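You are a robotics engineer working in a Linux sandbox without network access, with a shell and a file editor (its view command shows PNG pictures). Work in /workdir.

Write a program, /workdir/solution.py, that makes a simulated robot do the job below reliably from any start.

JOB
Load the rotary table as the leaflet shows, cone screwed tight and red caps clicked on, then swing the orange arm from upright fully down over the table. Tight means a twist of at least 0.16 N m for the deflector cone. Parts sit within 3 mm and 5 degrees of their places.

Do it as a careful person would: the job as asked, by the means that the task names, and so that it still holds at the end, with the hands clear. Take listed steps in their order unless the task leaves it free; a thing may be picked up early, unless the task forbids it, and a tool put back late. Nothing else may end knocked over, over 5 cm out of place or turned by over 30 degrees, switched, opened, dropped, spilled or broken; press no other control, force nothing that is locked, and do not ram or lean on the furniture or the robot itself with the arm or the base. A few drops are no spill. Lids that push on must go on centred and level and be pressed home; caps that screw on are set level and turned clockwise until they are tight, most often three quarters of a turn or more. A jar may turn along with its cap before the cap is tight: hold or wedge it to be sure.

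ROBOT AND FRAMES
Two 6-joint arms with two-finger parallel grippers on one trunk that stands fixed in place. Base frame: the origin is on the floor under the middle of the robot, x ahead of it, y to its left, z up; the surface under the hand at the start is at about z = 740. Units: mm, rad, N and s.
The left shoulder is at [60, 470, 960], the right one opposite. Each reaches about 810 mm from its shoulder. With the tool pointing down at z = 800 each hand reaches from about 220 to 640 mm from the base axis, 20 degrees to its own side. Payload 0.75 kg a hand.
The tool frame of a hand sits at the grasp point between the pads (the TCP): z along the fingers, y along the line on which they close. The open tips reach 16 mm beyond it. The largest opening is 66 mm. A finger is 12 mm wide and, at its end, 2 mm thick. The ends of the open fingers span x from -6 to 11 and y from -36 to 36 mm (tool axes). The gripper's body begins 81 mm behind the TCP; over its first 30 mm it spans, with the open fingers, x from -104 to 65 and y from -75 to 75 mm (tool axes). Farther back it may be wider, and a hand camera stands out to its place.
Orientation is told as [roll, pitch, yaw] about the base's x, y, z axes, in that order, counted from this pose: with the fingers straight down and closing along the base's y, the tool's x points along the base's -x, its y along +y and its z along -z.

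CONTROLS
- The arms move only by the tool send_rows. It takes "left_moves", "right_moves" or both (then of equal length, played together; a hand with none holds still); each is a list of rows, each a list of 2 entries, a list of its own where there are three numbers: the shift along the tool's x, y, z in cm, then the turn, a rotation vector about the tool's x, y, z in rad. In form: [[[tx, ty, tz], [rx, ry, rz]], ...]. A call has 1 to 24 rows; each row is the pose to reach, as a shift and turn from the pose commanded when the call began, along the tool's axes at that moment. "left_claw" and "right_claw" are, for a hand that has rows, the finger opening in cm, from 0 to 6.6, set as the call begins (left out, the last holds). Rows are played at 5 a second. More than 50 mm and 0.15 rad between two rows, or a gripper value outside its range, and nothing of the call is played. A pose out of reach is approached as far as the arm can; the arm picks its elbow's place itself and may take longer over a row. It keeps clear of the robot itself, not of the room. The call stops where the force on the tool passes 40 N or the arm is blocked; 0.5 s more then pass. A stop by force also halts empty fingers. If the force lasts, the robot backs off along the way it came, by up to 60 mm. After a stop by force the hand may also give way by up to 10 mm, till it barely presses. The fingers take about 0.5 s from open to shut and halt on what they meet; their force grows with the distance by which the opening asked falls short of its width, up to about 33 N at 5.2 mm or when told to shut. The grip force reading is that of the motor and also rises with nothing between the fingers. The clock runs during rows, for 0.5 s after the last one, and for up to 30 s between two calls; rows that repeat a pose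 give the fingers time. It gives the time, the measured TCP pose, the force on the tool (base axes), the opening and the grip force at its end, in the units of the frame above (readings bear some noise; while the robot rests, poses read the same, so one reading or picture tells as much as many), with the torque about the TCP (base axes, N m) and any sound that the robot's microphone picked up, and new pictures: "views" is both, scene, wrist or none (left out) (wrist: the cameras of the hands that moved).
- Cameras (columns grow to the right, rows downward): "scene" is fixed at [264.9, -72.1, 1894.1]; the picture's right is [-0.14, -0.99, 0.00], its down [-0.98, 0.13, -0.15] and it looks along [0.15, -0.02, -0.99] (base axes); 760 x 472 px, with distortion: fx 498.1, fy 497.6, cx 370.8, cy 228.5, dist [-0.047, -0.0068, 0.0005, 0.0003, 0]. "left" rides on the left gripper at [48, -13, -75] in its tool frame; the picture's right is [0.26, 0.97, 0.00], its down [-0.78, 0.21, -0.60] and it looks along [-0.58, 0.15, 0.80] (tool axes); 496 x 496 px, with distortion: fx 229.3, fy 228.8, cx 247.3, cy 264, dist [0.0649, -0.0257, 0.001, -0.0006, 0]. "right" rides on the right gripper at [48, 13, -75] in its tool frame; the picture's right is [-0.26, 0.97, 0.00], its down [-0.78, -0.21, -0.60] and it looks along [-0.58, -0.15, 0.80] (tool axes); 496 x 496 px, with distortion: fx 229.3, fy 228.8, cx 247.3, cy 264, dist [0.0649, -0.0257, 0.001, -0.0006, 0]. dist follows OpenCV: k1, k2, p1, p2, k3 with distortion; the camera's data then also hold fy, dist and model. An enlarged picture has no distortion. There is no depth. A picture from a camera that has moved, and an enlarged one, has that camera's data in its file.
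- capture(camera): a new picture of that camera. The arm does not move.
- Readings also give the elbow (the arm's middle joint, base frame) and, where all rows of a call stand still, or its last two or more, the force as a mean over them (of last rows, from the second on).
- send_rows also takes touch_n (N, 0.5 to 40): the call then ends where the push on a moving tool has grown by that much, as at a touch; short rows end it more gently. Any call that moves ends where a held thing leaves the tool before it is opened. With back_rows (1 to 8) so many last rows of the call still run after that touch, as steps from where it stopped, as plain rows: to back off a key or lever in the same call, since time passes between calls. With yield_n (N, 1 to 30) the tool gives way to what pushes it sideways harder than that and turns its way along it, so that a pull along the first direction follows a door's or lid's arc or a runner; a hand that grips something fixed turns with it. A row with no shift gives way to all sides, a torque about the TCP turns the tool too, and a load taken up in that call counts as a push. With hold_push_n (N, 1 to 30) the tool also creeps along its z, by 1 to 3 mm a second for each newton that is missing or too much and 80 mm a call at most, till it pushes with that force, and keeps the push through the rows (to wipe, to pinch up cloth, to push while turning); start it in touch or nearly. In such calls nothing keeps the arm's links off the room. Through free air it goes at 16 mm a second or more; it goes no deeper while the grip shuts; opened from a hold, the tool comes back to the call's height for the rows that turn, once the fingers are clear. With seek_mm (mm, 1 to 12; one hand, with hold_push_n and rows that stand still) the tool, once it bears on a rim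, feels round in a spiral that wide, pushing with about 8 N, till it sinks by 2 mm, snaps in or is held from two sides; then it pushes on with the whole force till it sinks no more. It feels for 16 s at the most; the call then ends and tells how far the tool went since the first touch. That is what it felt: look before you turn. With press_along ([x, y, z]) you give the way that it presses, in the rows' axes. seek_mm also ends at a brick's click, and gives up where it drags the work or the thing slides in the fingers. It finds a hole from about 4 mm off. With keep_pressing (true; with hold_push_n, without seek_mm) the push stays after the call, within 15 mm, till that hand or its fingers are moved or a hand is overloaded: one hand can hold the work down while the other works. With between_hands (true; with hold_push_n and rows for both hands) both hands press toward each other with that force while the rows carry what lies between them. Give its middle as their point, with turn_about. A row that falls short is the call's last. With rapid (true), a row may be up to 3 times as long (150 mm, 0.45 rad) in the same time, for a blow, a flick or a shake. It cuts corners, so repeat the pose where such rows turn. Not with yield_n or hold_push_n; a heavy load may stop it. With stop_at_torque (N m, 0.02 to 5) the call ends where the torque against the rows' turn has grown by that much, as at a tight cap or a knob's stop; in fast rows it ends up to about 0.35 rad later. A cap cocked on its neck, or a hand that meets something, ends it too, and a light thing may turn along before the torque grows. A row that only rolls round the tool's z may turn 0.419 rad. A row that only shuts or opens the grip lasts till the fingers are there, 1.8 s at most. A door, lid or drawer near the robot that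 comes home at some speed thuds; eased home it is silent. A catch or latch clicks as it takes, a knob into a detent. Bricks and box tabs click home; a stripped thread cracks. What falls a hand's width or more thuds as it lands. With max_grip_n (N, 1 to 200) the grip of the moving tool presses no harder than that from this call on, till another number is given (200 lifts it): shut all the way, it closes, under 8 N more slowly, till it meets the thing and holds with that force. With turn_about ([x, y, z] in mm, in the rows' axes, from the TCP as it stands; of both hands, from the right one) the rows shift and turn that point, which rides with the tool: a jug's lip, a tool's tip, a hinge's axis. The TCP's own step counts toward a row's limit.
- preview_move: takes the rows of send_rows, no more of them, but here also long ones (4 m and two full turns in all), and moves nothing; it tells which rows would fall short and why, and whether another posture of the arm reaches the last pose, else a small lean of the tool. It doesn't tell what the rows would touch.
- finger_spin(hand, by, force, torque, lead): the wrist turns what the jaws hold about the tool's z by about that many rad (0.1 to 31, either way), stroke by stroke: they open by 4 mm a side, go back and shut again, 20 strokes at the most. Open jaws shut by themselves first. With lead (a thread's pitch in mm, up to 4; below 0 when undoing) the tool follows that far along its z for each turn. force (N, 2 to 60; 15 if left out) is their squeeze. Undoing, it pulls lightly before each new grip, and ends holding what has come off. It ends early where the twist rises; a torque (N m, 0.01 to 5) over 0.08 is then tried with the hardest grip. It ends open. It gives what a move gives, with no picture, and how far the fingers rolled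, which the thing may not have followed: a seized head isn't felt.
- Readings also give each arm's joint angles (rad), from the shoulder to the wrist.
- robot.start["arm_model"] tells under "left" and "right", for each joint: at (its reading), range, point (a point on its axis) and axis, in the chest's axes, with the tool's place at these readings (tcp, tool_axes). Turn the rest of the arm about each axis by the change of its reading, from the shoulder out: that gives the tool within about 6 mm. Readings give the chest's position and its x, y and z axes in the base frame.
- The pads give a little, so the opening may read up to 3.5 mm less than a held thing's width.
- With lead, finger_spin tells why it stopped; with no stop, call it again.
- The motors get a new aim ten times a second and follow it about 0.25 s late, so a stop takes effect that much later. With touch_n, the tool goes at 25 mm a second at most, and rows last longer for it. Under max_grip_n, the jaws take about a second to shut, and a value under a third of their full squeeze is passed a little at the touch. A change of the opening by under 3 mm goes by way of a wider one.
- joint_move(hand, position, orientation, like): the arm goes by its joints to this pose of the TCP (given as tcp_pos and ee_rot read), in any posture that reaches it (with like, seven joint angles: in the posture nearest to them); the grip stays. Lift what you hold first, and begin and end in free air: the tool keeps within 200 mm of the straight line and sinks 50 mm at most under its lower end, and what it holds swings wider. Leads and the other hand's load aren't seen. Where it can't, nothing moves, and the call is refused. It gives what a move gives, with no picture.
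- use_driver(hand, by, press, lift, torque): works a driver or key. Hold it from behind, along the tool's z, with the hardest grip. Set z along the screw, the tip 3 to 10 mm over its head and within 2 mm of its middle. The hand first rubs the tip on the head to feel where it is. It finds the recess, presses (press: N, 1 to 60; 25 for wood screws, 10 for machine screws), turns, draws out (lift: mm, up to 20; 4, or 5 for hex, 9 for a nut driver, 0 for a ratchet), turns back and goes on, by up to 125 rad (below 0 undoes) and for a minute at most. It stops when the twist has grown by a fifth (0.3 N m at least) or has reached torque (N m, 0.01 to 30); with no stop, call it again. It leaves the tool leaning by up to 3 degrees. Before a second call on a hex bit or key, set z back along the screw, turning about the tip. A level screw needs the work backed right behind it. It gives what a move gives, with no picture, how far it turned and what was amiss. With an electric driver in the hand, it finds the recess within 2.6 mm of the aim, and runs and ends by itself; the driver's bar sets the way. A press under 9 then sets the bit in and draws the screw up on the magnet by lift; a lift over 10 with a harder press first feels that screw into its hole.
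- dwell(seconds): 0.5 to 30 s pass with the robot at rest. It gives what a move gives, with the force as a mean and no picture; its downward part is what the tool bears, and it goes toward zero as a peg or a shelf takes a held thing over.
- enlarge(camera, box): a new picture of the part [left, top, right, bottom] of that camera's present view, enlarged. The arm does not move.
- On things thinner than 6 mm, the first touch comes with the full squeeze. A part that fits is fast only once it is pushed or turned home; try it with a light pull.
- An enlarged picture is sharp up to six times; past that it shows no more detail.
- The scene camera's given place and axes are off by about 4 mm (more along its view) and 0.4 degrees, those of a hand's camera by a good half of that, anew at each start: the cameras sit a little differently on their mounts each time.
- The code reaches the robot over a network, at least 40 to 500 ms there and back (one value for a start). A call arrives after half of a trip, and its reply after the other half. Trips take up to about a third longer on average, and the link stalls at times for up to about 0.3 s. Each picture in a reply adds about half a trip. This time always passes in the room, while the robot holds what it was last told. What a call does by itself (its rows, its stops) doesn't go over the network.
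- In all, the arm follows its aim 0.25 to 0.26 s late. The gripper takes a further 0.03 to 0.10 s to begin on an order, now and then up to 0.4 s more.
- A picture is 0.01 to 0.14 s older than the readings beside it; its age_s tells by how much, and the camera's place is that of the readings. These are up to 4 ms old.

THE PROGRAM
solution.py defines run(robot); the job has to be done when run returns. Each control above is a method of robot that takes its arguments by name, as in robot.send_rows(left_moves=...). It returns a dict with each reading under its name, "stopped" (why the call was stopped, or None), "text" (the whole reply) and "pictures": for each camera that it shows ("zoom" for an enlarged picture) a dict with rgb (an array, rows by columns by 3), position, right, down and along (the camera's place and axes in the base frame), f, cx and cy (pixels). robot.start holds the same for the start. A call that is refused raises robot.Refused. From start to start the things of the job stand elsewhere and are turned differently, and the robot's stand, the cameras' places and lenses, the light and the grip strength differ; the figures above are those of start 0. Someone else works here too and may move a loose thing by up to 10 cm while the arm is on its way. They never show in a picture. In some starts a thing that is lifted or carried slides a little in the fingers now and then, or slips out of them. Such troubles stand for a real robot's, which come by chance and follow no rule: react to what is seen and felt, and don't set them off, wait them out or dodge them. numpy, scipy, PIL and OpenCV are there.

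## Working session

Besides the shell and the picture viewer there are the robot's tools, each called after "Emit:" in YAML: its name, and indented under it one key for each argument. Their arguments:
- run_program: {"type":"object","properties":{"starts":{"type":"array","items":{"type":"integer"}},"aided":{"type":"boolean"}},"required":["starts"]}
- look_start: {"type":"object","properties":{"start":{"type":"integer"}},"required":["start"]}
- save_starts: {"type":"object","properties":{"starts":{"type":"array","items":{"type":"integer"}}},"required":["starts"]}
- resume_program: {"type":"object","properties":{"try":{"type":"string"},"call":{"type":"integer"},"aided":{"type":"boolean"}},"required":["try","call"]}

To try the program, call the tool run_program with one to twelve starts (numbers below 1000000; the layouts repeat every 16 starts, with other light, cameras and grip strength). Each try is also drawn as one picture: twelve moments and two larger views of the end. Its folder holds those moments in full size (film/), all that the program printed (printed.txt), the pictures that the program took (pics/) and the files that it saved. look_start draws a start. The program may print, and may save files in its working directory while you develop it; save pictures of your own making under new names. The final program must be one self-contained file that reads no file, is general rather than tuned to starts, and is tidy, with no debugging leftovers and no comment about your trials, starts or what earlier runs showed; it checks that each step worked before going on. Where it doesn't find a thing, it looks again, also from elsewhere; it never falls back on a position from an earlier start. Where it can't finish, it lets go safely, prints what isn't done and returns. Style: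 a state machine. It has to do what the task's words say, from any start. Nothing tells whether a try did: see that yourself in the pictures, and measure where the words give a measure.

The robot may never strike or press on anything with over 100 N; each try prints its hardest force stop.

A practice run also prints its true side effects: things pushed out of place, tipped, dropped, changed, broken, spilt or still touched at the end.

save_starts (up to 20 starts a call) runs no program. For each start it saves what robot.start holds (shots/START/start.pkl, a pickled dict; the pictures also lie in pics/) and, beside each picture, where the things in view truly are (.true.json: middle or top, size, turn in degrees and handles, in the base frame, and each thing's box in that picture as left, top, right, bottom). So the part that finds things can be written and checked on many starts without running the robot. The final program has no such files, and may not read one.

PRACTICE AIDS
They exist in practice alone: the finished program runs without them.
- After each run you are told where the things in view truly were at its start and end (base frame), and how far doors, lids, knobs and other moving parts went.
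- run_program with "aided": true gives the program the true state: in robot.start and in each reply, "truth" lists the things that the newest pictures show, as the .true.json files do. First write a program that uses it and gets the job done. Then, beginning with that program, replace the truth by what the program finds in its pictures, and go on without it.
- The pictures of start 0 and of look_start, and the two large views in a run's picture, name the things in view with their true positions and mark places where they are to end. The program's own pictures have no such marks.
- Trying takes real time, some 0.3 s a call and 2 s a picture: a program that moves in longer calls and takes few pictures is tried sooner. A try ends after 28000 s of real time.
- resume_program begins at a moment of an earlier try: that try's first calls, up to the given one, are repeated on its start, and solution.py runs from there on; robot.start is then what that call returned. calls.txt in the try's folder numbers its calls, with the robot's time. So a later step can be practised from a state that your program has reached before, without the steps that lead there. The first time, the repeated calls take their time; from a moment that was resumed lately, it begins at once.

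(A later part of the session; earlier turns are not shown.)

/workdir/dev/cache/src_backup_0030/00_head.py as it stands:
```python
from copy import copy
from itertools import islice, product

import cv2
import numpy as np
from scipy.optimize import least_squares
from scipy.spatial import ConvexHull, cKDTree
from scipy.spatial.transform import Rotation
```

```bash
cd /workdir && cat src/60_grasps.py
```

```text
# ---------------------------------------------------------------- choosing grasps

PINCH = np.array([2.5, 0.0, 12.0])  # the spot between the fingertips that holds a part, in the tool frame
FINGERTIP = 16.8
LEANS = (0.0, 0.3, 0.55, 0.7, 0.85, 1.0, 1.2, 1.5, 1.8, 2.1, 2.35)
SPINS = [pose(about_z(angle)) for angle in np.arange(24) * np.pi / 12]
LEAST_ROOM = 2.0
PICK_RISE = 48.0
RELAY_COST = 7.0  # what putting a part down on the way is worth, in the measure of Reach.cost


class Grip:
    """A way to hold a part: pinched at a height and aside from its axis, the tool leaning against that axis."""

    def __init__(self, shape, height, lean, aside=0.0):
        axes = hand_axes(0.0, lean).T
        self.held = pose(axes, PINCH - axes @ [aside, 0, height])
        self.width = 2 * shape.radius_at(shape.pinches[0])
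        self.cost = 2.5 * abs(lean) + 1.5 * (lean < 0) + 0.7 * (height != shape.pinches[0])


GRIPS = {shape: [Grip(shape, height, lean) for height in shape.pinches for lean in {s * a for a in LEANS for s in (1, -1)}]
         for shape in NEEDED}


class Reach:
    """A tool pose at which an arm takes or leaves a part. It comes straight in from hover, which lies away from there."""

    def __init__(self, arm, tool, away, opening, room, cost):
        self.arm, self.tool, self.away, self.opening, self.room, self.cost = arm, tool, away, opening, room, cost
        self.hover = arm.joints(shifted(tool, away))


def strain(q):
    """How ill a posture suits fine work."""
    if q is None or q[2] < 0.45 or abs(q[4]) < 0.2 or joint_room(q * [1, 0, 1, 1, 1, 1]) < 0.15:
        return np.inf
    return (15 * max(q[1] - 1.1, 0) + 5 * max(1.0 - q[2], 0) + 20 * max(0.6 - q[2], 0) + 1.2 * abs(q[3])
            + 6 * max(0.6 - abs(q[4]), 0) + 0.25 * abs(q[5]))


def strain_along(arm, tool, away, limit=np.inf):
    """The strain at a tool pose, if the arm can come there straight from away."""
    low = arm.joints(tool) if tool[2, 2] < -0.3 else None
    if strain(low) >= limit:
        return np.inf
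    high = arm.joints(shifted(tool, away))
    return strain(low) if strain(high) < np.inf and high[4] * low[4] > 0 and np.abs(high - low).max() < 0.6 else np.inf


def room_along(arm, obstacles, tool, away, opening, least=LEAST_ROOM, load=None):
    room = obstacles.arm_clearance(arm.side, arm.joints(tool) + arm.calibration[:6]) - 3
    for share in (0, 0.3, 0.65, 1):
        if room >= least:
            room = min(room, obstacles.clearance(arm.side, shifted(tool, share * away), opening, load))
    return room


def best_reach(arm, obstacles, placed, held, width, rise, limit=np.inf):
    """The best way for an arm to have a held part at a pose, if one costs less than limit."""
    if np.linalg.norm(placed[:3, 3] - SHOULDER[arm.side]) > 830:
        return None
    best, tools = None, placed @ np.array(SPINS) @ inverse(held)
    for cost, tool in sorted(((strain_along(arm, tool, rise * UP, limit), tool) for tool in tools), key=lambda t: t[0]):
        for spare, extra in ((14, 0.0), (8, 2.0)):
            if cost + extra < limit:
                opening = min(width + spare, FULL_OPENING)
                room = room_along(arm, obstacles, tool, rise * UP, opening)
                total = cost + extra + max(9 - room, 0) ** 2 / 8
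                if room >= LEAST_ROOM and total < limit:
                    best, limit = Reach(arm, tool, rise * UP, opening, room, total), total
    return best


def best_of(arm, places, held, width, limit=np.inf):
    """Of places given as (label, obstacles, pose, rise, cost) the best one to reach, as (cost, label, reach)."""
    best = None
    for label, obstacles, placed, rise, cost in places:
        reach = best_reach(arm, obstacles, placed, held, width, rise, limit - cost)
        if reach:
            limit = cost + reach.cost
            best = limit, label, reach
    return best


def bite(shape, held, roll):
    """How deep a part's side lies within the pads of both fingers, when the hand is rolled against it."""
    radius = shape.radius_at(shape.pinches[0])
    heights = [z for z in np.arange(0, shape.height, 1.5) if abs(shape.radius_at(z) - radius) < 0.3]
    points = apply(held, np.array([(x, 0, z) for x in (-0.08 * radius, 0.08 * radius) for z in heights]))
    depth = FINGERTIP - abs(roll) * radius - points[:, 2]
    return np.minimum(depth, 5 + 0.26 * depth - np.abs(points[:, 0] - PINCH[0])).max()


def overreach(arm, tool):
    """Roughly by how many mm a tool pose lies beyond the postures that suit fine work."""
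    wrist = tool[:3, 3] - WRIST_TO_TCP * tool[:3, 2] - SHOULDER[arm.side]
    q = solve_joints(arm.side, tool)
    return max(np.linalg.norm(wrist) - 600, 0) + (60 if q is None else 300 * max(q[1] - 1.18, 0) + 30 * max(0.25 - abs(q[4]), 0))


def search(trial, low, high, random, rounds=3):
    """Of the trials, each (merit, outcome) for numbers between low and high, the outcome with the most merit."""
    def loss(x):
        return -trial(x)[0]

    bests = []
    for _ in range(rounds):
        starts = np.array(sorted(random.uniform(low, high, (500, len(low))), key=loss)[:28])
        bests.append(differential_evolution(loss, np.c_[low, high], maxiter=45, tol=0, init=starts, polish=False, seed=random).x)
    return trial(min(bests, key=loss))[1]


def tight_pick(arm, obstacles, part, random):
    """A grip and a reach for a part in a corner, from all the ways to turn, roll and shift the hand; or None."""
    shape, placed = part.shape, part.shape.squared(part.placed)
    radius, cloud = shape.radius_at(shape.pinches[0]), part.cloud

    def trial(x):
        spin, lean, roll, slant, aside, height, play = x
        grip = Grip(shape, height, lean, aside)
        tool = placed @ pose(about_z(spin)) @ inverse(grip.held) @ pose(rot([roll, 0, 0]), PINCH) @ pose(None, -PINCH)
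        points = apply(inverse(tool), cloud) - PINCH
        across = points[(points[:, 2] < 12) & (np.abs(points[:, 0]) < 12 + abs(aside)), 1]
        if tool[2, 2] > -0.3 or len(across) < 2:
            return -900, None
        tool = tool @ pose(None, [0, (across.max() + across.min()) / 2, 0])
        away = 36 * rot(slant * tool[:3, 1]) @ unit(UP - tool[:3, 1] * tool[2, 1])
        opening, effort = min(max(np.ptp(across), grip.width) + 2 * play, FULL_OPENING), strain_along(arm, tool, away)
        if effort == np.inf:
            return -300 - overreach(arm, tool), None
        room, depth = room_along(arm, obstacles, tool, away, opening, -np.inf), bite(shape, grip.held, roll)
        merit = min(room, 2 * play - 3) - 1.5 * abs(roll) - 0.5 * abs(slant) - 0.06 * effort
        merit -= 0.5 * max(4.5 - depth, 0) + 4 * max(2 + radius / 12 - depth, 0)
        return merit, (grip, Reach(arm, tool, away, opening, room, -merit)) if merit > -4 else None

    high = np.array([4.0, 1.3 + min(part.tilt, 1.2), min(0.45, 5 / radius), 1.0, 7.0])
    return search(trial, np.r_[-high, shape.pinches[0], 2.0], np.r_[high, shape.pinches[-1] + 7, 7.0], random)


class Push:
    """A part to be pushed along the bench by an arbor in the hand. tools lead from above its start to above its end."""

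    def __init__(self, part, shift, grip, tools, merit):
        self.part, self.shift, self.grip, self.tools, self.merit = part, shift, grip, tools, merit


def awkwardness(world, spot):
    """How hard a spot is to get at: by its distance from the handier shoulder, and by the post in the way."""
    post, values = apply(world.table, HINGE)[:2], []
    for shoulder in SHOULDER.values():
        way = np.linspace(shoulder[:2], spot[:2], 200)
        values.append(np.linalg.norm(way[-1] - way[0]) + 2 * max(90 - np.linalg.norm(way - post, axis=1).min(), 0))
    return min(values)


def best_push(arm, world, part, grips, random):
    """The best way to push a part to a handier spot, with an arbor held in one of the grips; or None."""
    floor, cloud, middle = world.floor(part.middle), part.cloud, part.middle
    obstacles = world.obstacles(part, floor=floor)
    ways = circle(1.0, 0.0, 36)
    free = [max(takewhile(lambda step: obstacles.tree.query(cloud + step * way)[0].min() > 3, range(4, 41, 4)), default=0) for way in ways]
    gains = np.array([awkwardness(world, middle) - awkwardness(world, middle + step * way) for step, way in zip(free, ways)])
    useful = np.roll(np.arange(36), -np.argmin(gains))
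    useful = useful[gains[useful] > 12]

    def trial(x):
        k, grip = useful[int(x[0] * len(useful))], grips[int(x[1] * len(grips))]
        way, stick = ways[k], pose(rot([x[3], x[4], 0]) @ about_z(x[5]))
        points = apply(stick, ARBOR.cloud)
        rise = floor + 4 - points[:, 2].min()
        points = points[points[:, 2] + rise < cloud[:, 2].max() + 1.5]
        front = points[np.argmax(points @ way - 0.05 * points[:, 2])]
        start = shifted(stick, (middle - front - (part.shape.radius + 4) * way) * [1, 1, 0] + rise * UP) @ inverse(grip.held)
        ends = start, shifted(start, (x[2] * free[k] + 4) * way)
        effort = max(strain_along(arm, tool, 25 * UP) for tool in ends)
        if effort == np.inf:
            return -300 - max(overreach(arm, tool) for tool in ends), None
        room = min(room_along(arm, obstacles, tool, 25 * UP, grip.width, -np.inf, ARBOR.hull.moved(grip.held)) for tool in ends)
        merit = min(room, 6) + x[2] * gains[k] / 6 - max(front[2] + rise - floor - 11, 0) - 0.06 * effort
        tools = [shifted(start, 25 * UP), *ends, shifted(ends[1], 25 * UP)]
        return merit, Push(part, x[2] * free[k] * way, grip, tools, merit) if room > 0 else None

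    low, high = [0, 0, 0.4, -1.2, -1.2, -4], [0.999, 0.999, 1, 1.2, 1.2, 4]
    return search(trial, low, high, random, 5) if len(useful) and grips else None


class Move:
    """A part to be taken with a grip and brought to a slot."""

    def __init__(self, part, grip, pick, slot, cost):
        self.part, self.grip, self.pick, self.slot, self.cost = part, grip, pick, slot, cost
        self.arm = pick.arm


class Planner:
    """Chooses which part goes where next, by which arm and with which grip."""

    def __init__(self, world, arms):
        self.world, self.arms = world, arms
        self.setbacks = []  # the grips that have failed
        self.settled = set()  # the loose parts that can wait for their turn, or that cannot be helped
        self.random = np.random.default_rng(0)

    def targets(self, part, slots):
        """For each arm, the slots as places for best_of. An arm fills first what the other one reaches worst."""
        rooms, places = [self.world.around(part, slot.placed) for slot in slots], {}
        for arm in self.arms:
            other = SHOULDER[arm.side] * [1, -1, 1]
            spans = np.array([np.linalg.norm(slot.placed[:3, 3] - other) * (slot.guide is not None) for slot in slots])
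            places[arm] = [(slot, room, slot.placed, max(slot.entry + 24, 40.0), slot.cost + 0.006 * (spans.max() - span))
                           for slot, room, span in zip(slots, rooms, spans)]
        return places

    def best_move(self, parts, slots, limit=np.inf, poses=None):
        """The cheapest way to bring one of the parts, all of one shape, to one of the slots."""
        if not slots:
            return None
        shape, best, targets = parts[0].shape, None, self.targets(parts[0], slots)
        poses = poses or [shape.squared(part.placed) for part in parts]
        sources = [(part, self.world.around(part, placed), placed, PICK_RISE, 0.0) for part, placed in zip(parts, poses)]
        choices = [(grip.cost + 2.0 * self.setbacks.count(grip), grip, arm) for grip in GRIPS[shape] for arm in self.arms]
        for base, grip, arm in sorted(choices, key=lambda choice: choice[0]):
            pick = base < limit and best_of(arm, sources, grip.held, grip.width, limit - base)
            place = pick and best_of(arm, targets[arm], grip.held, grip.width, limit - base - pick[0])
            if place:
                limit = base + pick[0] + place[0]
                best = Move(pick[1], grip, pick[2], place[1], limit)
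        return best

    def can_take(self, part, world):
        placed = part.shape.squared(part.placed)
        obstacles = world.around(part, placed)
        return any(best_reach(arm, obstacles, placed, grip.held, grip.width, PICK_RISE)
                   for grip in GRIPS[part.shape] for arm in self.arms)

    def stops(self, part, tilt, clear_of=None):
        """Places on the bench where a part could rest at a tilt, handy to the arms and with room round them."""
        world, shape, centre = self.world, part.shape, self.world.table[:3, 3]
        obstacles = world.obstacles(part)
        grid = np.array(cells(centre, (260, 520), 10.0))
        room = cKDTree(obstacles.points[:, :2]).query(grid[:, :2])[0]
        inside = -world.border.distance(grid * [1, 1, 0])
        shoulders = {min(SHOULDER, key=lambda side: np.linalg.norm(SHOULDER[side] - point)) for point in (part.middle, centre)}
        costs = (sum(np.maximum(np.linalg.norm((grid - SHOULDER[side])[:, :2], axis=1) - 470, 0) for side in shoulders)
                 + 0.2 * np.linalg.norm(grid - centre, axis=1) - 3 * np.minimum(room, 55) - 3 * np.minimum(inside, 45)) / 100
        usable = (room > shape.radius + 14) & (inside > shape.radius + 4 + 15 * (tilt > 0))
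        if clear_of is not None:
            usable &= np.linalg.norm((grid - clear_of)[:, :2], axis=1) > 120
        spots, slots = [], []
        for k in np.flatnonzero(usable)[np.argsort(costs[usable])]:
            spot = np.r_[grid[k, :2], world.floor(grid[k])]
            if len(slots) < 12 + 12 * (tilt > 0) and spot[2] < BENCH_Z + 5 and all(np.linalg.norm(spot - s) > 45 for s in spots):
                spots.append(spot)
                poses = [shape.resting(tilt, heading, spot) for heading in (np.arange(8) * np.pi / 4 if tilt else [0.0])]
                slots += [Slot(shape, placed, cost=costs[k] - costs[usable].min()) for placed in poses
                          if obstacles.tree.query(apply(placed, shape.cloud))[0].min() > 8]
        return slots

    def best_relay(self, part, slots, limit=np.inf):
        """The cheapest move to a free spot from where the part can go on to one of the slots."""
        best = None
        for tilt in part.shape.tilts[part.shape.tilts < part.tilt + 0.5] if self.can_take(part, self.world) else []:
            for stop in self.stops(part, tilt):
                first = self.best_move([part], [stop], limit - RELAY_COST)
                second = first and self.best_move([part], slots, limit - RELAY_COST - first.cost, [stop.placed])
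                if second:
                    first.cost += RELAY_COST + second.cost
                    best, limit = first, first.cost - 1.5
            if best:
                break
        return best

    def put_aside(self, part, most_tilt, clear_of=None):
        """A move that sets a part down on a free spot, as nearly upright as can be."""
        moves = (self.best_move([part], self.stops(part, tilt, clear_of)) for tilt in part.shape.tilts if tilt < most_tilt)
        return next(filter(None, moves), None)

    def best_place(self, arm, part, held, width, slots):
        """Where a held part goes, as (cost, slot, reach): to one of the slots, or else to a free spot."""
        for tilt in [None, *part.shape.tilts]:
            places = slots if tilt is None else self.stops(part, tilt)
            place = places and best_of(arm, self.targets(part, places)[arm], held, width)
            if place:
                return place
        return None

    def free_up(self, part, slots):
        """A move for a part that no plain grip serves: it is tipped half-way up, a neighbour is set aside,
        or it is taken by whatever grip has room."""
        move = self.put_aside(part, part.tilt - 0.5)
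        for other in sorted(self.world.loose(), key=lambda other: np.linalg.norm(other.middle - part.middle))[1:]:
            if not move and np.linalg.norm(other.middle - part.middle) < 90:
                move = self.put_aside(other, other.tilt + 0.5, part.middle)
        if move:
            return move
        obstacles = self.world.around(part, part.placed)
        picks = filter(None, (tight_pick(arm, obstacles, part, self.random) for arm in self.arms))
        for (grip, pick), places in product(sorted(picks, key=lambda found: found[1].cost), ([], slots)):
            place = self.best_place(pick.arm, part, grip.held, grip.width, places)
            if place:
                return Move(part, grip, pick, place[1], pick.cost + place[0])
        return None

    def is_urgent(self, part):
        """Whether a loose part lies on the rotary table, or could not be taken once that is loaded."""
        if self.world.floor(part.middle) == DISC_Z:
            return True
        later = copy(self.world)
        last = next(k for k, step in enumerate(later.steps) if any(slot.shape is part.shape for slot in step))
        later.parts = [Part(slot.shape, slot.placed) for step in later.steps[:last + 1] for slot in step]
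        return np.linalg.norm(part.middle - later.table[:3, 3]) < 300 and not self.can_take(part, later)

    def next_move(self):
        """What to carry next, or None where nothing can be done."""
        slots = {shape: [slot for slot in self.world.open_slots() if slot.shape is shape] for shape in NEEDED}
        for part in self.world.loose():
            if part not in self.settled and self.is_urgent(part):
                move = (self.best_move([part], slots[part.shape]) or self.put_aside(part, part.tilt + 0.5)
                        or self.free_up(part, slots[part.shape]))
                if move:
                    return move
            self.settled.add(part)
        best, due = None, [part for part in self.world.loose() if slots[part.shape]]
        for shape in NEEDED:
            if parts := self.world.loose(shape):
                best = self.best_move(parts, slots[shape], best.cost if best else np.inf) or best
        for part in due:
            if not best or (best.cost > RELAY_COST + 4 and best.slot.guide):
                best = self.best_relay(part, slots[part.shape], best.cost if best else np.inf) or best
        return best or next(filter(None, (self.free_up(part, slots[part.shape]) for part in due)), None)
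```

```bash
cd /workdir && cat src/90_job.py
```

```text
# ---------------------------------------------------------------- the job

MOST_TROUBLES = 30
MOST_MOVES = 90
MOST_ATTEMPTS = 4
AIR_FLOOR = BENCH_Z + 20.0


class Job:
    """The state machine. Each state is a method that returns the next state, or None at the end."""

    def __init__(self, robot):
        self.link = Link(robot)
        self.overhead = Overhead(self.link)
        self.arms = [Arm(self.link, side) for side in ("right", "left")]
        self.world = self.planner = None
        self.arm = None  # the arm that is out of its park
        self.move = None  # what it is about
        self.held = None  # the pose of the part in its tool frame
        self.reach = None  # where it takes or leaves that part
        self.way_out = None  # the tool pose to back off to, while the hand is among things
        self.slot = None  # where the part is being put
        self.attempts, self.misses = 0, []  # at putting it there, and where it touched down in vain
        self.surveys, self.moves, self.troubles = 0, 0, 0
        self.squares = []  # those still to be searched from the hands
        self.inspected = 0  # how many steps have been seen to be done
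        self.tight = False
        self.lever = 0.0

    def step(self, state):
        try:
            return state()
        except Trouble as trouble:
            print(f"{state.__name__}: {trouble}")
            self.troubles += 1
            if state == self.give_up:
                return self.report
            return self.give_up if self.troubles > MOST_TROUBLES else self.recover

    # Helpers

    def use(self, arm):
        """Parks the arm that is out, unless it is this one."""
        if self.arm not in (None, arm):
            travel(self.arm, self.world.obstacles(floor=AIR_FLOOR), PARK[self.arm.side], FULL_OPENING)
        self.arm = arm

    def go(self, arm, q, opening):
        self.use(arm)
        travel(arm, self.world.obstacles(floor=AIR_FLOOR), q, opening)

    def bring_eye(self, points):
        """Brings a hand to where its camera sees the points. False if none can get there."""
        obstacles = self.world.obstacles(floor=BENCH_Z + 40)
        choices = [(share - np.linalg.norm(arm.tool(q)[:3, 3] - points.mean(0)) / 800 + 0.1 * (arm is self.arm), arm, q)
                   for arm in self.planner.arms
                   for q, share in islice(viewpoints(arm, points, obstacles, self.world.bulk, self.surveys), 40)]
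        if choices:
            self.go(*max(choices, key=lambda choice: choice[0])[1:], FULL_OPENING)
        return bool(choices)

    def back_off(self):
        if self.way_out is not None:
            way_out, self.way_out = self.way_out, None
            self.arm.move(way_out, rest=1)

    def leave(self):
        """Lets go of the part and backs off."""
        self.arm.let_go(self.reach.opening)
        self.held = None
        self.back_off()

    def cone(self):
        return next((part for part in self.world.parts if part.shape is CONE and part.slot), None)

    # Finding things

    def prepare(self):
        for arm in self.arms:
            arm.jump(PARK[arm.side])
        world = World(self.overhead.find_table([arm.lens for arm in self.arms]))
        self.overhead.find_fixtures(world)
        find_parts(world, self.overhead.areas(world))
        world.mark_border()
        self.world, self.planner = world, Planner(world, [])
        self.squares = search_squares(world, self.overhead.eye[:3, 3])
        return self.calibrate

    def calibrate(self):
        for arm in self.arms[::-1]:
            if arm not in self.planner.arms:
                self.use(arm)
                if calibrate(arm, self.world):
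                    self.planner.arms.append(arm)
        if not self.planner.arms:
            raise Trouble("no hand has seen the rotary table")
        return self.choose

    def survey(self):
        """From overhead: forgets the loose parts that are gone and seeks those that are missing."""
        self.use(None)
        areas = self.overhead.areas(self.world)
        for part in self.world.loose():
            if is_gone(part, [view for view, _, _ in areas], self.world):
                self.world.parts.remove(part)
        find_parts(self.world, areas)
        self.squares = search_squares(self.world, self.overhead.eye[:3, 3])
        self.surveys += 1
        return self.choose

    def sweep(self):
        """From a hand: searches the next square for the missing parts."""
        middle, points = self.squares.pop(0)
        if self.bring_eye(points):
            view = self.arm.look(middle + box((-SQUARE - 20, SQUARE + 20), (-SQUARE - 20, SQUARE + 20), (0, 30)).corners)
            find_parts(self.world, [(view, middle, (SQUARE, SQUARE))])
        return self.choose

    def inspect(self):
        """From overhead: sees that the parts of the last step are all in their places. In doubt a hand looks too."""
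        world = self.world
        self.use(None)
        view = self.overhead.look(apply(world.table, circle(135)))
        for part in [part for part in world.parts if part.slot in world.steps[self.inspected]]:
            if is_gone(part, [view], world) and self.bring_eye(part.cloud) and not on_slot(self.arm, world, part, part.slot):
                print(f"inspect: the {part.shape.name} has left its place")
                world.parts.remove(part)
                return self.survey
        self.inspected += 1
        return self.choose

    def choose(self):
        self.move = self.slot = None
        if self.cone() and not self.tight:
            return self.screw
        if self.inspected < self.world.steps_done():
            return self.inspect
        if not self.world.open_slots():
            return self.swing
        if self.world.missing() and self.squares:
            return self.sweep
        self.moves += 1
        self.move = self.planner.next_move() if self.moves <= MOST_MOVES else None
        if not self.move:
            self.world.refuted.clear()
            self.planner.settled.clear()
            self.troubles += MOST_TROUBLES // 3
            raise Trouble("none of the parts that are due can be found and taken")
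        return self.approach

    # Moving a part

    def approach(self):
        """Goes over the part and looks at it closely."""
        move, world = self.move, self.world
        self.go(move.arm, move.pick.hover, move.pick.opening)
        part, seen = move.part, locate(move.arm, world, move.part)
        if seen is None:
            print(f"approach: the {part.shape.name} is not where it was seen")
            self.planner.setbacks.append(move.grip)
            world.parts.remove(part)
            world.refuted += [part] if part.score < SURE_SCORE else []
            return self.survey
        world.replace(part, seen)
        tool = aligned(move.pick.tool, part.placed, seen.placed, part.shape.middle)
        change = np.linalg.norm(apply(tool, PINCH) - apply(move.pick.tool, PINCH)) + 20 * gap(tool, move.pick.tool)[1]
        if move.arm.joints(tool) is None or change > 8:
            return self.choose
        room = room_along(move.arm, world.around(seen, seen.placed), tool, move.pick.away, move.pick.opening, -9)
        if change > 1.5 and room < min(move.pick.room, LEAST_ROOM) - 1:
            return self.choose
        move.part, self.reach = seen, Reach(move.arm, tool, move.pick.away, move.pick.opening, room, move.pick.cost)
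        return self.pick

    def pick(self):
        arm, part, reach = self.arm, self.move.part, self.reach
        self.way_out, self.attempts = shifted(reach.tool, reach.away), 0
        close_on(arm, reach.tool, reach.away, self.move.grip.width)
        self.held = pinched(part.shape, inverse(arm.tool()) @ part.placed)
        self.back_off()
        return self.carry

    def carry(self):
        arm, part, width = self.arm, self.move.part, self.move.grip.width
        slots = [slot for slot in self.world.open_slots() if slot.shape is part.shape] if self.move.slot.guide else [self.move.slot]
        place = self.planner.best_place(arm, part, self.held, width, slots if self.attempts < MOST_ATTEMPTS else [])
        if not place:
            self.planner.setbacks.append(self.move.grip)
            return self.put_back
        _, slot, reach = place
        if slot not in slots:
            self.planner.setbacks.append(self.move.grip)
        self.slot = None
        travel(arm, self.world.obstacles(part, floor=AIR_FLOOR), reach.hover, width, part.shape.hull.moved(self.held))
        self.slot, self.reach, self.misses = slot, reach, []
        return self.aim

    def aim(self):
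        """Looks at the part in the fingers, and at its slot, and sets the aim by both."""
        arm, shape, slot, reach = self.arm, self.move.part.shape, self.slot, self.reach
        if not holds(arm, self.move.grip.width):
            raise Trouble(f"the {shape.name} has left the fingers")
        region = spread_out(apply(arm.tool() @ self.held, shape.cloud[::3]), 10.0)
        view = arm.look(np.vstack([region, apply(slot.guide.placed, circle(30))]) if slot.guide else region, 3.0)
        before, seen = self.held, in_hand(view, shape, self.held)
        self.held = before if seen is None else seen
        offset = table_offset(view, self.world, slot, Part(shape, view.tool @ self.held)) if slot.guide else 0
        tool = aligned(reach.tool, reach.tool @ self.held, shifted(slot.placed, offset))
        distance, angle = gap(tool, reach.tool)
        if angle > 0.12 or distance > 9 or arm.joints(tool) is None:
            self.moves += 1
            return self.carry if self.moves <= MOST_MOVES else self.give_up
        self.reach = Reach(arm, tool, reach.away, reach.opening, reach.room, reach.cost)
        return self.place

    def place(self):
        arm, slot, reach = self.arm, self.slot, self.reach
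        self.way_out = shifted(reach.tool, reach.away)
        self.attempts += 1
        if not slot.guide:
            set_down(arm, reach.tool, self.held)
        elif not insert(arm, slot, reach.tool, self.held, self.misses):
            print(f"place: the {slot.shape.name} did not go home")
            self.back_off()
            return self.aim if self.attempts < MOST_ATTEMPTS else self.carry
        self.leave()
        return self.check

    def put_back(self):
        """Returns a part for which there is no place to where it came from."""
        part = self.move.part
        self.slot, self.reach = Slot(part.shape, part.placed), self.move.pick
        travel(self.arm, self.world.obstacles(part, floor=AIR_FLOOR), self.reach.hover, self.arm.width, part.shape.hull.moved(self.held))
        return self.place

    def check(self):
        """Looks at the part that was let go. One that is not home counts as loose."""
        slot, part = self.slot, Part(self.slot.shape, self.slot.placed, SURE_SCORE)
        self.world.replace(self.move.part, part)
        self.move.part, self.slot = part, None
        seen = on_slot(self.arm, self.world, part, slot) if slot.guide else None
        if seen and ("snap" in self.link.heard if slot.shape is CAP else abs(seen.placed[2, 3] - slot.placed[2, 3]) < 2.5):
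            part.slot = slot
            return self.choose
        seen = seen or locate(self.arm, self.world, part)
        if slot.guide or not seen:
            print(f"check: the {slot.shape.name} is not where it was put")
        if not seen:
            self.world.parts.remove(part)
            return self.survey
        self.world.replace(part, seen)
        return self.choose

    # The cone and the lever

    def screw(self):
        cone, table = self.cone(), self.world.table
        height = cone.placed[2, 3] - DISC_Z
        tools = [(wound_back(arm, table, height + PICK_RISE), arm) for arm in self.planner.arms if wound_back(arm, table, HUB_TOP) is not None]
        hover, arm = next((found for found in tools if found[0] is not None), (None, None))
        if arm is None:
            raise Trouble("no arm reaches over the cone")
        self.go(arm, arm.joints(hover), SCREW_OPENING)
        self.way_out = hover
        tighten(arm, table, height)
        self.way_out = pose(arm.tool()[:3, :3], hover[:3, 3])
        self.back_off()
        seen = on_slot(arm, self.world, cone, cone.slot)
        if seen is None or seen.placed[2, 3] > DISC_Z + HUB_TOP + 2:
            raise Trouble("the cone is not screwed down")
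        cone.placed, self.tight, self.inspected = table @ pose(None, HUB_TOP * UP), True, 1
        return self.choose

    def swing(self):
        plans = [(*plan, arm) for arm in self.planner.arms if (plan := plan_swing(arm, self.world, self.lever))]
        if not plans:
            raise Trouble("no arm can swing the orange arm")
        _, tools, arm = min(plans, key=lambda plan: plan[0])
        ways_out = [shifted(tool, -60 * tool[:3, 2]) for tool in tools]
        self.go(arm, arm.joints(ways_out[0]), LEVER_OPENING)
        self.way_out = ways_out[0]
        close_on(arm, tools[0], -60 * tools[0][:3, 2], 2 * HANDLE.radius, 18.0)
        arm.follow([arm.joints(tool) for tool in tools[1:]], 60.0, rest=2)
        note("swung", arm.link.readings["stopped"], arm.read("force"), arm.width, apply(inverse(self.world.lever(np.pi / 2)) @ arm.tool(), PINCH))
        self.way_out = shifted(arm.tool(), -60 * arm.tool()[:3, 2])
        arm.let_go(LEVER_OPENING)
        self.back_off()
        return self.gauge

    def gauge(self):
        """Measures how far down the lever is, from the hand or else from overhead."""
        angle = lever_angle(self.arm.look(), self.world)
        self.world.clouds["lever"] = np.vstack([apply(self.world.lever(a), LEVER_CLOUD)
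                                                for a in (np.linspace(0, np.pi / 2, 9) if angle is None else [angle])])
        if angle is None:
            self.use(None)
            angle = lever_angle(self.overhead.look(self.world.clouds["lever"]), self.world)
        if angle is None:
            raise Trouble("the orange arm is not to be seen")
        self.lever, self.world.clouds["lever"] = angle, apply(self.world.lever(angle), LEVER_CLOUD)
        if angle < LEVER_DOWN:
            raise Trouble("the orange arm is not fully down")
        return self.finish

    # Ways to end, or to go on after trouble

    def recover(self):
        if self.world is None:
            return self.prepare
        if self.move:
            self.planner.setbacks.append(self.move.grip)
        if self.held is not None and not holds(self.arm, self.move.grip.width):
            self.held = None
        if self.held is None and self.arm and self.arm.opening == 0:
            self.arm.let_go(max(self.arm.width + 10, self.reach.opening if self.move else 0))
        self.back_off()
        if self.held is not None:
            self.attempts += 1
            return self.carry
        if not self.planner.arms:
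            return self.calibrate
        return self.check if self.slot else self.survey if self.world.open_slots() else self.choose

    def give_up(self):
        """Sets down what is held, lets go and draws back."""
        if self.world and self.held is not None and holds(self.arm, self.move.grip.width):
            self.back_off()
            self.attempts = MOST_ATTEMPTS
            state = self.carry
            while self.held is not None and state != self.give_up:
                state = state()
        if self.arm:
            self.arm.let_go(self.arm.width + 10)
            self.back_off()
        return self.finish

    def finish(self):
        try:
            self.use(None)
        except Trouble as trouble:
            print(f"finish: {trouble}")
        return self.report

    def report(self):
        placed = [part.shape for part in self.world.parts if part.slot] if self.world else []
        undone = [f"{count - placed.count(shape)} of {count} {shape.name} not in place"
                  for shape, count in NEEDED.items() if placed.count(shape) < count]
        undone += ["cone not screwed tight"] * (not self.tight) + ["orange arm not swung down"] * (not self.lever >= LEVER_DOWN)
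        print("Not done: " + "; ".join(undone) if undone else "The table is loaded and the orange arm is down.")


def run(robot):
    job = Job(robot)
    state = job.prepare
    while state:
        state = job.step(state)
```

```bash
cd /workdir && cat src/00_head.py src/10_kinematics.py src/50_arm.py
```

```text
from copy import copy
from itertools import groupby, islice, product, takewhile

import cv2
import numpy as np
from scipy.optimize import differential_evolution, least_squares
from scipy.spatial import ConvexHull, cKDTree
from scipy.spatial.transform import Rotation
# ---------------------------------------------------------------- poses

DOWN = np.diag([-1.0, 1.0, -1.0])  # tool axes with the fingers straight down
UP = np.array([0.0, 0.0, 1.0])


def rot(vector):
    return Rotation.from_rotvec(np.asarray(vector, float)).as_matrix()


def rotvec(matrix):
    return Rotation.from_matrix(matrix).as_rotvec()


def pose(matrix=None, position=(0, 0, 0)):
    out = np.eye(4)
    if matrix is not None:
        out[:3, :3] = matrix
    out[:3, 3] = position
    return out


def inverse(t):
    return pose(t[:3, :3].T, -t[:3, :3].T @ t[:3, 3])


def apply(t, points):
    return np.asarray(points, float) @ t[:3, :3].T + t[:3, 3]


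def shifted(t, shift):
    return pose(t[:3, :3], t[:3, 3] + shift)


def unit(v):
    v = np.asarray(v, float)
    return v / np.maximum(np.linalg.norm(v, axis=-1, keepdims=True), 1e-12)


def turn_between(a, b):
    """The shortest turn that takes direction a to direction b."""
    a, b = unit(a), unit(b)
    axis = np.cross(a, b)
    if np.linalg.norm(axis) < 1e-9:
        return np.eye(3) if a @ b > 0 else rot(np.pi * unit(np.cross(a, [0.6, 0.7, 0.3])))
    return rot(unit(axis) * np.arctan2(np.linalg.norm(axis), a @ b))


def blend(a, b, share):
    turn = rot(share * rotvec(b[:3, :3] @ a[:3, :3].T))
    return pose(turn @ a[:3, :3], a[:3, 3] + share * (b[:3, 3] - a[:3, 3]))


def gap(a, b):
    """Distance and angle between two poses."""
    cosine = (np.trace(a[:3, :3].T @ b[:3, :3]) - 1) / 2
    return np.linalg.norm(a[:3, 3] - b[:3, 3]), np.arccos(np.clip(cosine, -1, 1))


def wrap(angle):
    return (angle + np.pi) % (2 * np.pi) - np.pi


def about_z(a):
    c, s = np.cos(a), np.sin(a)
    return np.array([[c, -s, 0], [s, c, 0], [0, 0, 1.0]])


def about_y(a):
    c, s = np.cos(a), np.sin(a)
    return np.array([[c, 0, s], [0, 1.0, 0], [-s, 0, c]])


def hand_axes(yaw, lean=0.0):
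    """Tool axes for a heading; with lean > 0 the fingers point forward along it."""
    return about_z(yaw) @ about_y(-lean) @ DOWN


# ---------------------------------------------------------------- kinematics

UPPER_ARM = np.array([59.55, 0.0, 300.0])
FOREARM = 300.0
WRIST_TO_TCP = 199.7
JOINT_LOW = np.array([-3.054, -1.815, 0.035, -3.054, -1.833, -3.054])
JOINT_HIGH = np.array([3.054, 1.222, 3.107, 3.054, 2.199, 3.054])
SHOULDER = {"left": np.array([60.0, 470.0, 960.0]), "right": np.array([60.0, -470.0, 960.0])}
JOINT_SIGN = {"left": np.array([-1, 1, 1, -1, 1, -1.0]), "right": np.ones(6)}


def chain(side, q):
    """Tool pose, and a point on and the direction of each joint's axis."""
    r1 = about_z(q[0])
    r2 = r1 @ about_y(q[1])
    r3 = r2 @ about_y(q[2])
    r4 = r3 @ about_z(q[3])
    r5 = r4 @ about_y(q[4])
    shoulder = SHOULDER[side]
    elbow = shoulder + r2 @ UPPER_ARM
    wrist = elbow + r3[:, 2] * FOREARM
    tool = pose(r5 @ about_z(q[5]), wrist + r5[:, 2] * WRIST_TO_TCP)
    points = np.array([shoulder, shoulder, elbow, wrist, wrist, wrist])
    axes = np.array([UP, r1[:, 1], r1[:, 1], r3[:, 2], r4[:, 1], r5[:, 2]])
    return tool, points, axes


def forward(side, q):
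    return chain(side, q)[0]


def jacobian(side, q, point=None):
    tool, points, axes = chain(side, q)
    point = tool[:3, 3] if point is None else point
    return np.vstack([np.cross(axes, point - points).T, axes.T])


def solve_joints(side, tool, near=None):
    """Elbow-up joint angles for a tool pose, or None where it is out of reach."""
    wrist = tool[:3, 3] - tool[:3, 2] * WRIST_TO_TCP - SHOULDER[side]
    upper, span = np.linalg.norm(UPPER_ARM), np.linalg.norm(wrist)
    cosine = (span ** 2 - upper ** 2 - FOREARM ** 2) / (2 * upper * FOREARM)
    if abs(cosine) >= 1:
        return None
    bend, crank = np.arccos(cosine), np.arctan2(UPPER_ARM[0], UPPER_ARM[2])
    q1 = np.arctan2(wrist[1], wrist[0])
    q2 = (np.arctan2(np.hypot(wrist[0], wrist[1]), wrist[2]) - crank
          - np.arctan2(FOREARM * np.sin(bend), upper + FOREARM * np.cos(bend)))
    q3 = bend + crank
    m = (about_z(q1) @ about_y(q2 + q3)).T @ tool[:3, :3]
    q = np.array([q1, q2, q3, np.arctan2(m[1, 2], m[0, 2]), np.arccos(np.clip(m[2, 2], -1, 1)),
                  np.arctan2(m[2, 1], -m[2, 0])])
    if abs(q[3] - (0.0 if near is None else near[3])) > np.pi / 2:
        q[3:] = wrap(q[3] + np.pi), -q[4], wrap(q[5] + np.pi)
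    return q


def joint_room(q):
    """How far the nearest joint is from the end of its range."""
    return min((q - JOINT_LOW).min(), (JOINT_HIGH - q).min())
# ---------------------------------------------------------------- the arms

JOINT_STIFFNESS = np.array([43.0, 265.0, 227.0, 10.0, 37.0, 10.4])  # N m per rad
SAG_PER_TORQUE = np.array([0.0, 2.45, 1.9, 10.0, 3.0, 0.0]) * 1e-3
DEAD_BAND = np.array([3.2, 4.0, 7.0, 3.0, 4.0, 4.3]) * 1e-3
DEAD_BAND_PER_TORQUE = np.array([0.0, 1.25, 0.0, 0.0, 0.0, 0.0]) * 1e-3
FULL_OPENING = 66.0

# Calibration: joint offsets, shift of the shoulder, shift and turn of the camera on its mount.
CALIBRATION_SIGMA = np.r_[[0.02] * 3, [0.06] * 3, 10.0, 10.0, 2.0, [2.0] * 3, [0.004] * 3]


class Trouble(Exception):
    """A step did not go as it should."""


class Link:
    """The robot, with its newest readings and the sounds so far kept."""

    def __init__(self, robot):
        self.robot = robot
        self.readings = dict(robot.start)
        self.heard = ""

    def call(self, control, **arguments):
        try:
            reply = getattr(self.robot, control)(**arguments)
        except self.robot.Refused as refusal:
            raise Trouble(f"{control} was refused: {refusal}") from None
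        if "time" in reply:
            self.readings = reply
            self.heard += str(reply.get("heard") or "")
        return reply

    def picture(self, camera, window=None):
        if window is None:
            return View(self.call("capture", camera=camera)["pictures"][camera])
        return View(self.call("enlarge", camera=camera, box=[int(v) for v in window])["pictures"]["zoom"])


def gravity_torque(side, q):
    tool, points, axes = chain(side, q)
    bodies = [(1, 0.8, points[1] + 0.68 * (points[2] - points[1])),
              (2, 0.75, points[2] + 0.52 * (points[3] - points[2])),
              (4, 0.1, points[4] + 45 * tool[:3, 2]), (5, 0.85, apply(tool, [-12, 0, -95]))]
    torque = np.zeros(6)
    for last, mass, centre in bodies:
        arm = centre - points
        torque += 9.81e-3 * mass * (arm[:, 0] * axes[:, 1] - arm[:, 1] * axes[:, 0]) * (np.arange(6) <= last)
    return torque


class Arm:
    """One arm. Poses are true poses in the world; q are motor angles."""

    def __init__(self, link, side):
        self.link, self.side = link, side
        self.lens = View(link.readings["pictures"][side])
        self.calibration = np.zeros(15)
        self.sightings = []
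        self.command = None
        self.adrift = True  # whether the command is only roughly known, as after a stop
        self.heading = np.zeros(6)  # the side of its dead band that each joint last moved to
        self.opening = FULL_OPENING

    # What is read

    def read(self, name):
        return self.link.readings[f"{self.side}_{name}"]

    def read_pose(self):
        return pose(Rotation.from_euler("xyz", self.read("ee_rot")).as_matrix() @ DOWN, self.read("tcp_pos"))

    @property
    def q(self):
        coarse = np.delete(self.read("joint angles"), 2) * JOINT_SIGN[self.side]
        fine = solve_joints(self.side, self.read_pose(), coarse)
        return fine if fine is not None and np.abs(fine - coarse).max() < 0.02 else coarse

    @property
    def width(self):
        return self.read("gripper_width")

    # Calibration

    def tool(self, q=None, calibration=None):
        c = self.calibration if calibration is None else calibration
        return shifted(forward(self.side, (self.q if q is None else q) + c[:6]), c[6:9])

    def mount(self, calibration=None):
        c = self.calibration if calibration is None else calibration
        return pose(rot(c[12:]), c[9:12]) @ nominal_mount(self.side)

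    def joints(self, tool, near=None, spare=0.005):
        """Motor angles that put the tool at a pose with so much of their range to spare, or None."""
        q = solve_joints(self.side, shifted(tool, -self.calibration[6:9]), near)
        if q is None or joint_room(q - self.calibration[:6]) < spare or q[2] < 0.35 + 5 * spare:
            return None
        return q - self.calibration[:6]

    def learn(self, q, table, fit):
        """Takes in one sighting of the rotary table and fits the calibration anew."""
        noise = fit.spread + np.diag([0.3, 0.3, 0.3, 0.0012, 0.0012, 0.001]) ** 2
        self.sightings.append((q, inverse(table), fit.placed, np.linalg.cholesky(np.linalg.inv(noise)).T))
        self.sightings = self.sightings[:8] + self.sightings[8:][-8:]

        def misfit(x):
            c = x * CALIBRATION_SIGMA
            mount, errors = self.mount(c), [x]
            for angles, to_table, placed, weight in self.sightings:
                error = to_table @ self.tool(angles, c) @ mount @ placed
                errors.append(weight @ np.r_[error[:3, 3], rotvec(error[:3, :3])])
            return np.concatenate(errors)

        x = least_squares(misfit, self.calibration / CALIBRATION_SIGMA, loss="soft_l1", f_scale=2.5,
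                          max_nfev=12, xtol=1e-3).x
        self.calibration = x * CALIBRATION_SIGMA

    # Looking

    def look(self, points=None, zoom=4.0):
        """A picture from the hand, enlarged round the given world points; its eye is the true one."""
        window = None
        eye = self.tool() @ self.mount()
        if points is not None:
            pixels = np.clip(self.lens.pixels(apply(inverse(eye), points)), 0, self.lens.size)
            low, high = pixels.min(0), pixels.max(0)
            half = max((high - low).max(), self.lens.size[0] / zoom) / 2
            if half < 0.4 * self.lens.size[0]:
                middle = np.clip((low + high) / 2, half, self.lens.size - half)
                window = np.r_[middle - half, middle + half]
        view = self.link.picture(self.side, window)
        read = solve_joints(self.side, view.eye @ inverse(nominal_mount(self.side)), self.q)
        view.q = self.q if read is None or np.abs(read - self.q).max() > 0.03 else (read + self.q) / 2
        view.tool = self.tool(view.q)
        view.eye = view.tool @ self.mount()
        view.fingers = [hull.moved(inverse(self.mount())) for hull in finger_hulls(self.width)]
        return view

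    # Moving

    def jump(self, q):
        """Goes to a posture by the robot's own joint move, which also sets the command anew."""
        aim = q + self.lead(q, np.zeros(6))
        target = forward(self.side, aim)
        reply = self.link.call("joint_move", hand=self.side, position=target[:3, 3].tolist(),
                               orientation=Rotation.from_matrix(target[:3, :3] @ DOWN).as_euler("xyz").tolist(),
                               like=np.insert(aim * JOINT_SIGN[self.side], 2, 0.0).tolist())
        self.command, self.heading, self.adrift = target, np.zeros(6), False
        if reply["stopped"]:
            self.halted(True)
            raise Trouble(reply["stopped"])

    def halted(self, stopped):
        """Guesses the command when a move has ended early: a stop sets it to the measured pose."""
        self.command = self.read_pose() if stopped else forward(self.side, self.q + self.lead(self.q, self.heading))
        self.heading, self.adrift = np.zeros(6), True

    def anchor(self):
        """Makes the command known again. The hand must be in free air."""
        if self.adrift:
            try:
                self.jump(self.q)
            except Trouble:
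                self.halted(False)

    def send(self, commands, opening=None, turn=0.145, **options):
        """Plays commanded poses as rows that turn by no more than told. Returns why it ended early, or None."""
        rows = []
        for target in commands:
            last = rows[-1] if rows else self.command
            distance, angle = gap(last, target)
            parts = int(max(distance / 48, angle / turn)) + 1
            rows += [blend(last, target, (k + 1) / parts) for k in range(parts)]
        if opening is not None:
            self.opening = float(np.clip(opening, 0, FULL_OPENING))
            options[f"{self.side}_claw"] = self.opening / 10
        for first in range(0, len(rows), 24):
            chunk = rows[first:first + 24]
            steps = [inverse(self.command) @ target for target in chunk]
            options[f"{self.side}_moves"] = [[(s[:3, 3] / 10).tolist(), rotvec(s[:3, :3]).tolist()] for s in steps]
            reply = self.link.call("send_rows", **options)
            ended = reply["stopped"] or next((key for key in reply if "out of reach" in key), None)
            if ended:
                self.halted(reply["stopped"])
                return ended
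            self.command = pose(rot(rotvec(chunk[-1][:3, :3])), chunk[-1][:3, 3])
        return None

    def lead(self, q, heading):
        """How far the command must lie from q for the joints to come to rest there."""
        torque = gravity_torque(self.side, q)
        return heading * (DEAD_BAND + DEAD_BAND_PER_TORQUE * np.abs(torque)) - SAG_PER_TORQUE * torque

    def follow(self, path, speed=200.0, opening=None, push=None, rest=0, **options):
        """Goes through motor postures, making up for sag and friction.

        push is a force in N and the world point where it acts; it is built up at the last posture.
        """
        start = self.q
        nodes = np.array([start] + list(path))
        tools = [forward(self.side, q) for q in nodes]
        lengths = [max(d, 330 * a, 150 * np.abs(dq).max(), 1e-3)
                   for (d, a), dq in zip(map(gap, tools, tools[1:]), np.diff(nodes, axis=0))]
        marks = np.r_[0, np.cumsum(np.divide(lengths, speed))]
        count = int(np.ceil(marks[-1] / 0.2))
        shares = np.r_[0.4, [1.0] * (count - 1), 0.5, 0.2] if count > 2 else np.ones(count)
        spots = np.cumsum(shares) / shares.sum() * marks[-1]
        postures = np.stack([np.interp(spots, marks, nodes[:, j]) for j in range(6)], 1)
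        commands, before = [], start
        for q in postures:
            self.heading, before = np.clip(self.heading + (q - before) / 0.0008, -1, 1), q
            commands.append(q + self.lead(q, self.heading))
        if push is not None:
            force, point = push
            local = apply(tools[-1] @ inverse(self.tool(before)), point)
            bend = jacobian(self.side, before, local)[:3].T @ force / 1000 / JOINT_STIFFNESS
            count = int(np.ceil(np.linalg.norm(force) / 5))
            self.heading = np.clip(self.heading + bend / 0.0008, -1, 1)
            commands += [before + self.lead(before, self.heading) + bend * (k + 1) / count for k in range(count)]
        commands += commands[-1:] * rest
        return self.send([forward(self.side, q) for q in commands], opening, **options)

    def fly(self, path, speeds, opening=None):
        """Goes through motor postures in free air. Where the wrist is straight it cannot follow rows, and goes by joint moves."""
        wrist = np.array([q[4] for q in [self.q, *path, path[-1]]])
        straight = (wrist[:-1] * wrist[1:] < 0) | (np.minimum(np.abs(wrist[:-1]), np.abs(wrist[1:])) < 0.15)
        for by_joints, legs in groupby(zip(straight, [*path, path[-1]], [*speeds, 60.0]), key=lambda leg: leg[0]):
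            _, postures, paces = zip(*legs)
            if by_joints:
                for q in postures:
                    self.jump(q)
            elif ended := self.follow(postures, paces, opening, rest=1):
                raise Trouble(ended)
        if gap(self.tool(), self.tool(path[-1]))[0] > 12:
            self.halted(False)
            raise Trouble(f"the {self.side} arm is not where it was sent")

    def line_through(self, targets):
        """Motor postures along straight lines through poses."""
        path, start = [self.q], self.tool()
        for target in targets:
            distance, angle = gap(start, target)
            for share in np.linspace(0, 1, int(max(distance / 12, angle / 0.1)) + 2)[1:]:
                q = self.joints(blend(start, target, share), path[-1], -0.015)
                if q is None or np.abs(q - path[-1]).max() > 0.9:
                    raise Trouble("a pose is out of reach")
                path.append(q)
            start = target
        return path[1:]

    def move(self, *targets, speed=80.0, **options):
        stopped = self.follow(self.line_through(targets), speed, **options)
        if stopped:
            raise Trouble(stopped)

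    def come_to(self, *targets, point, slack, speed=60.0):
        """Moves, and then mends the last pose while a point of the tool is off by more than slack along x, y and z."""
        self.move(*targets, speed=speed, rest=1)
        for _ in range(2):
            error = apply(self.tool(), point) - apply(targets[-1], point)
            if np.linalg.norm(error / slack) > 1:
                self.move(shifted(targets[-1], -0.4 * np.clip(error, -3, 3)), speed=speed, rest=1)

    def press(self, force, point):
        """Presses down at a world point, from where the tool is."""
        stopped = self.follow([self.q], 30.0, push=(-force * UP, point), rest=1)
        if stopped:
            raise Trouble(stopped)

    def roll(self, angle, step, **options):
        """Turns the hand about its own axis, by step a row. Returns why it was stopped, or None."""
        turns = np.linspace(0, angle, int(abs(angle) / step) + 2)[1:]
        return self.send([self.command @ pose(about_z(turn)) for turn in turns], turn=0.41, **options)

    def grip(self, force=200.0):
        self.send([self.command] * (3 if force > 33 else 5), 0.0, max_grip_n=force)

    def let_go(self, opening):
        """Takes the strain off what is held and opens the fingers."""
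        self.follow([self.q], 30.0)
        self.send([self.command] * 3, opening)
```

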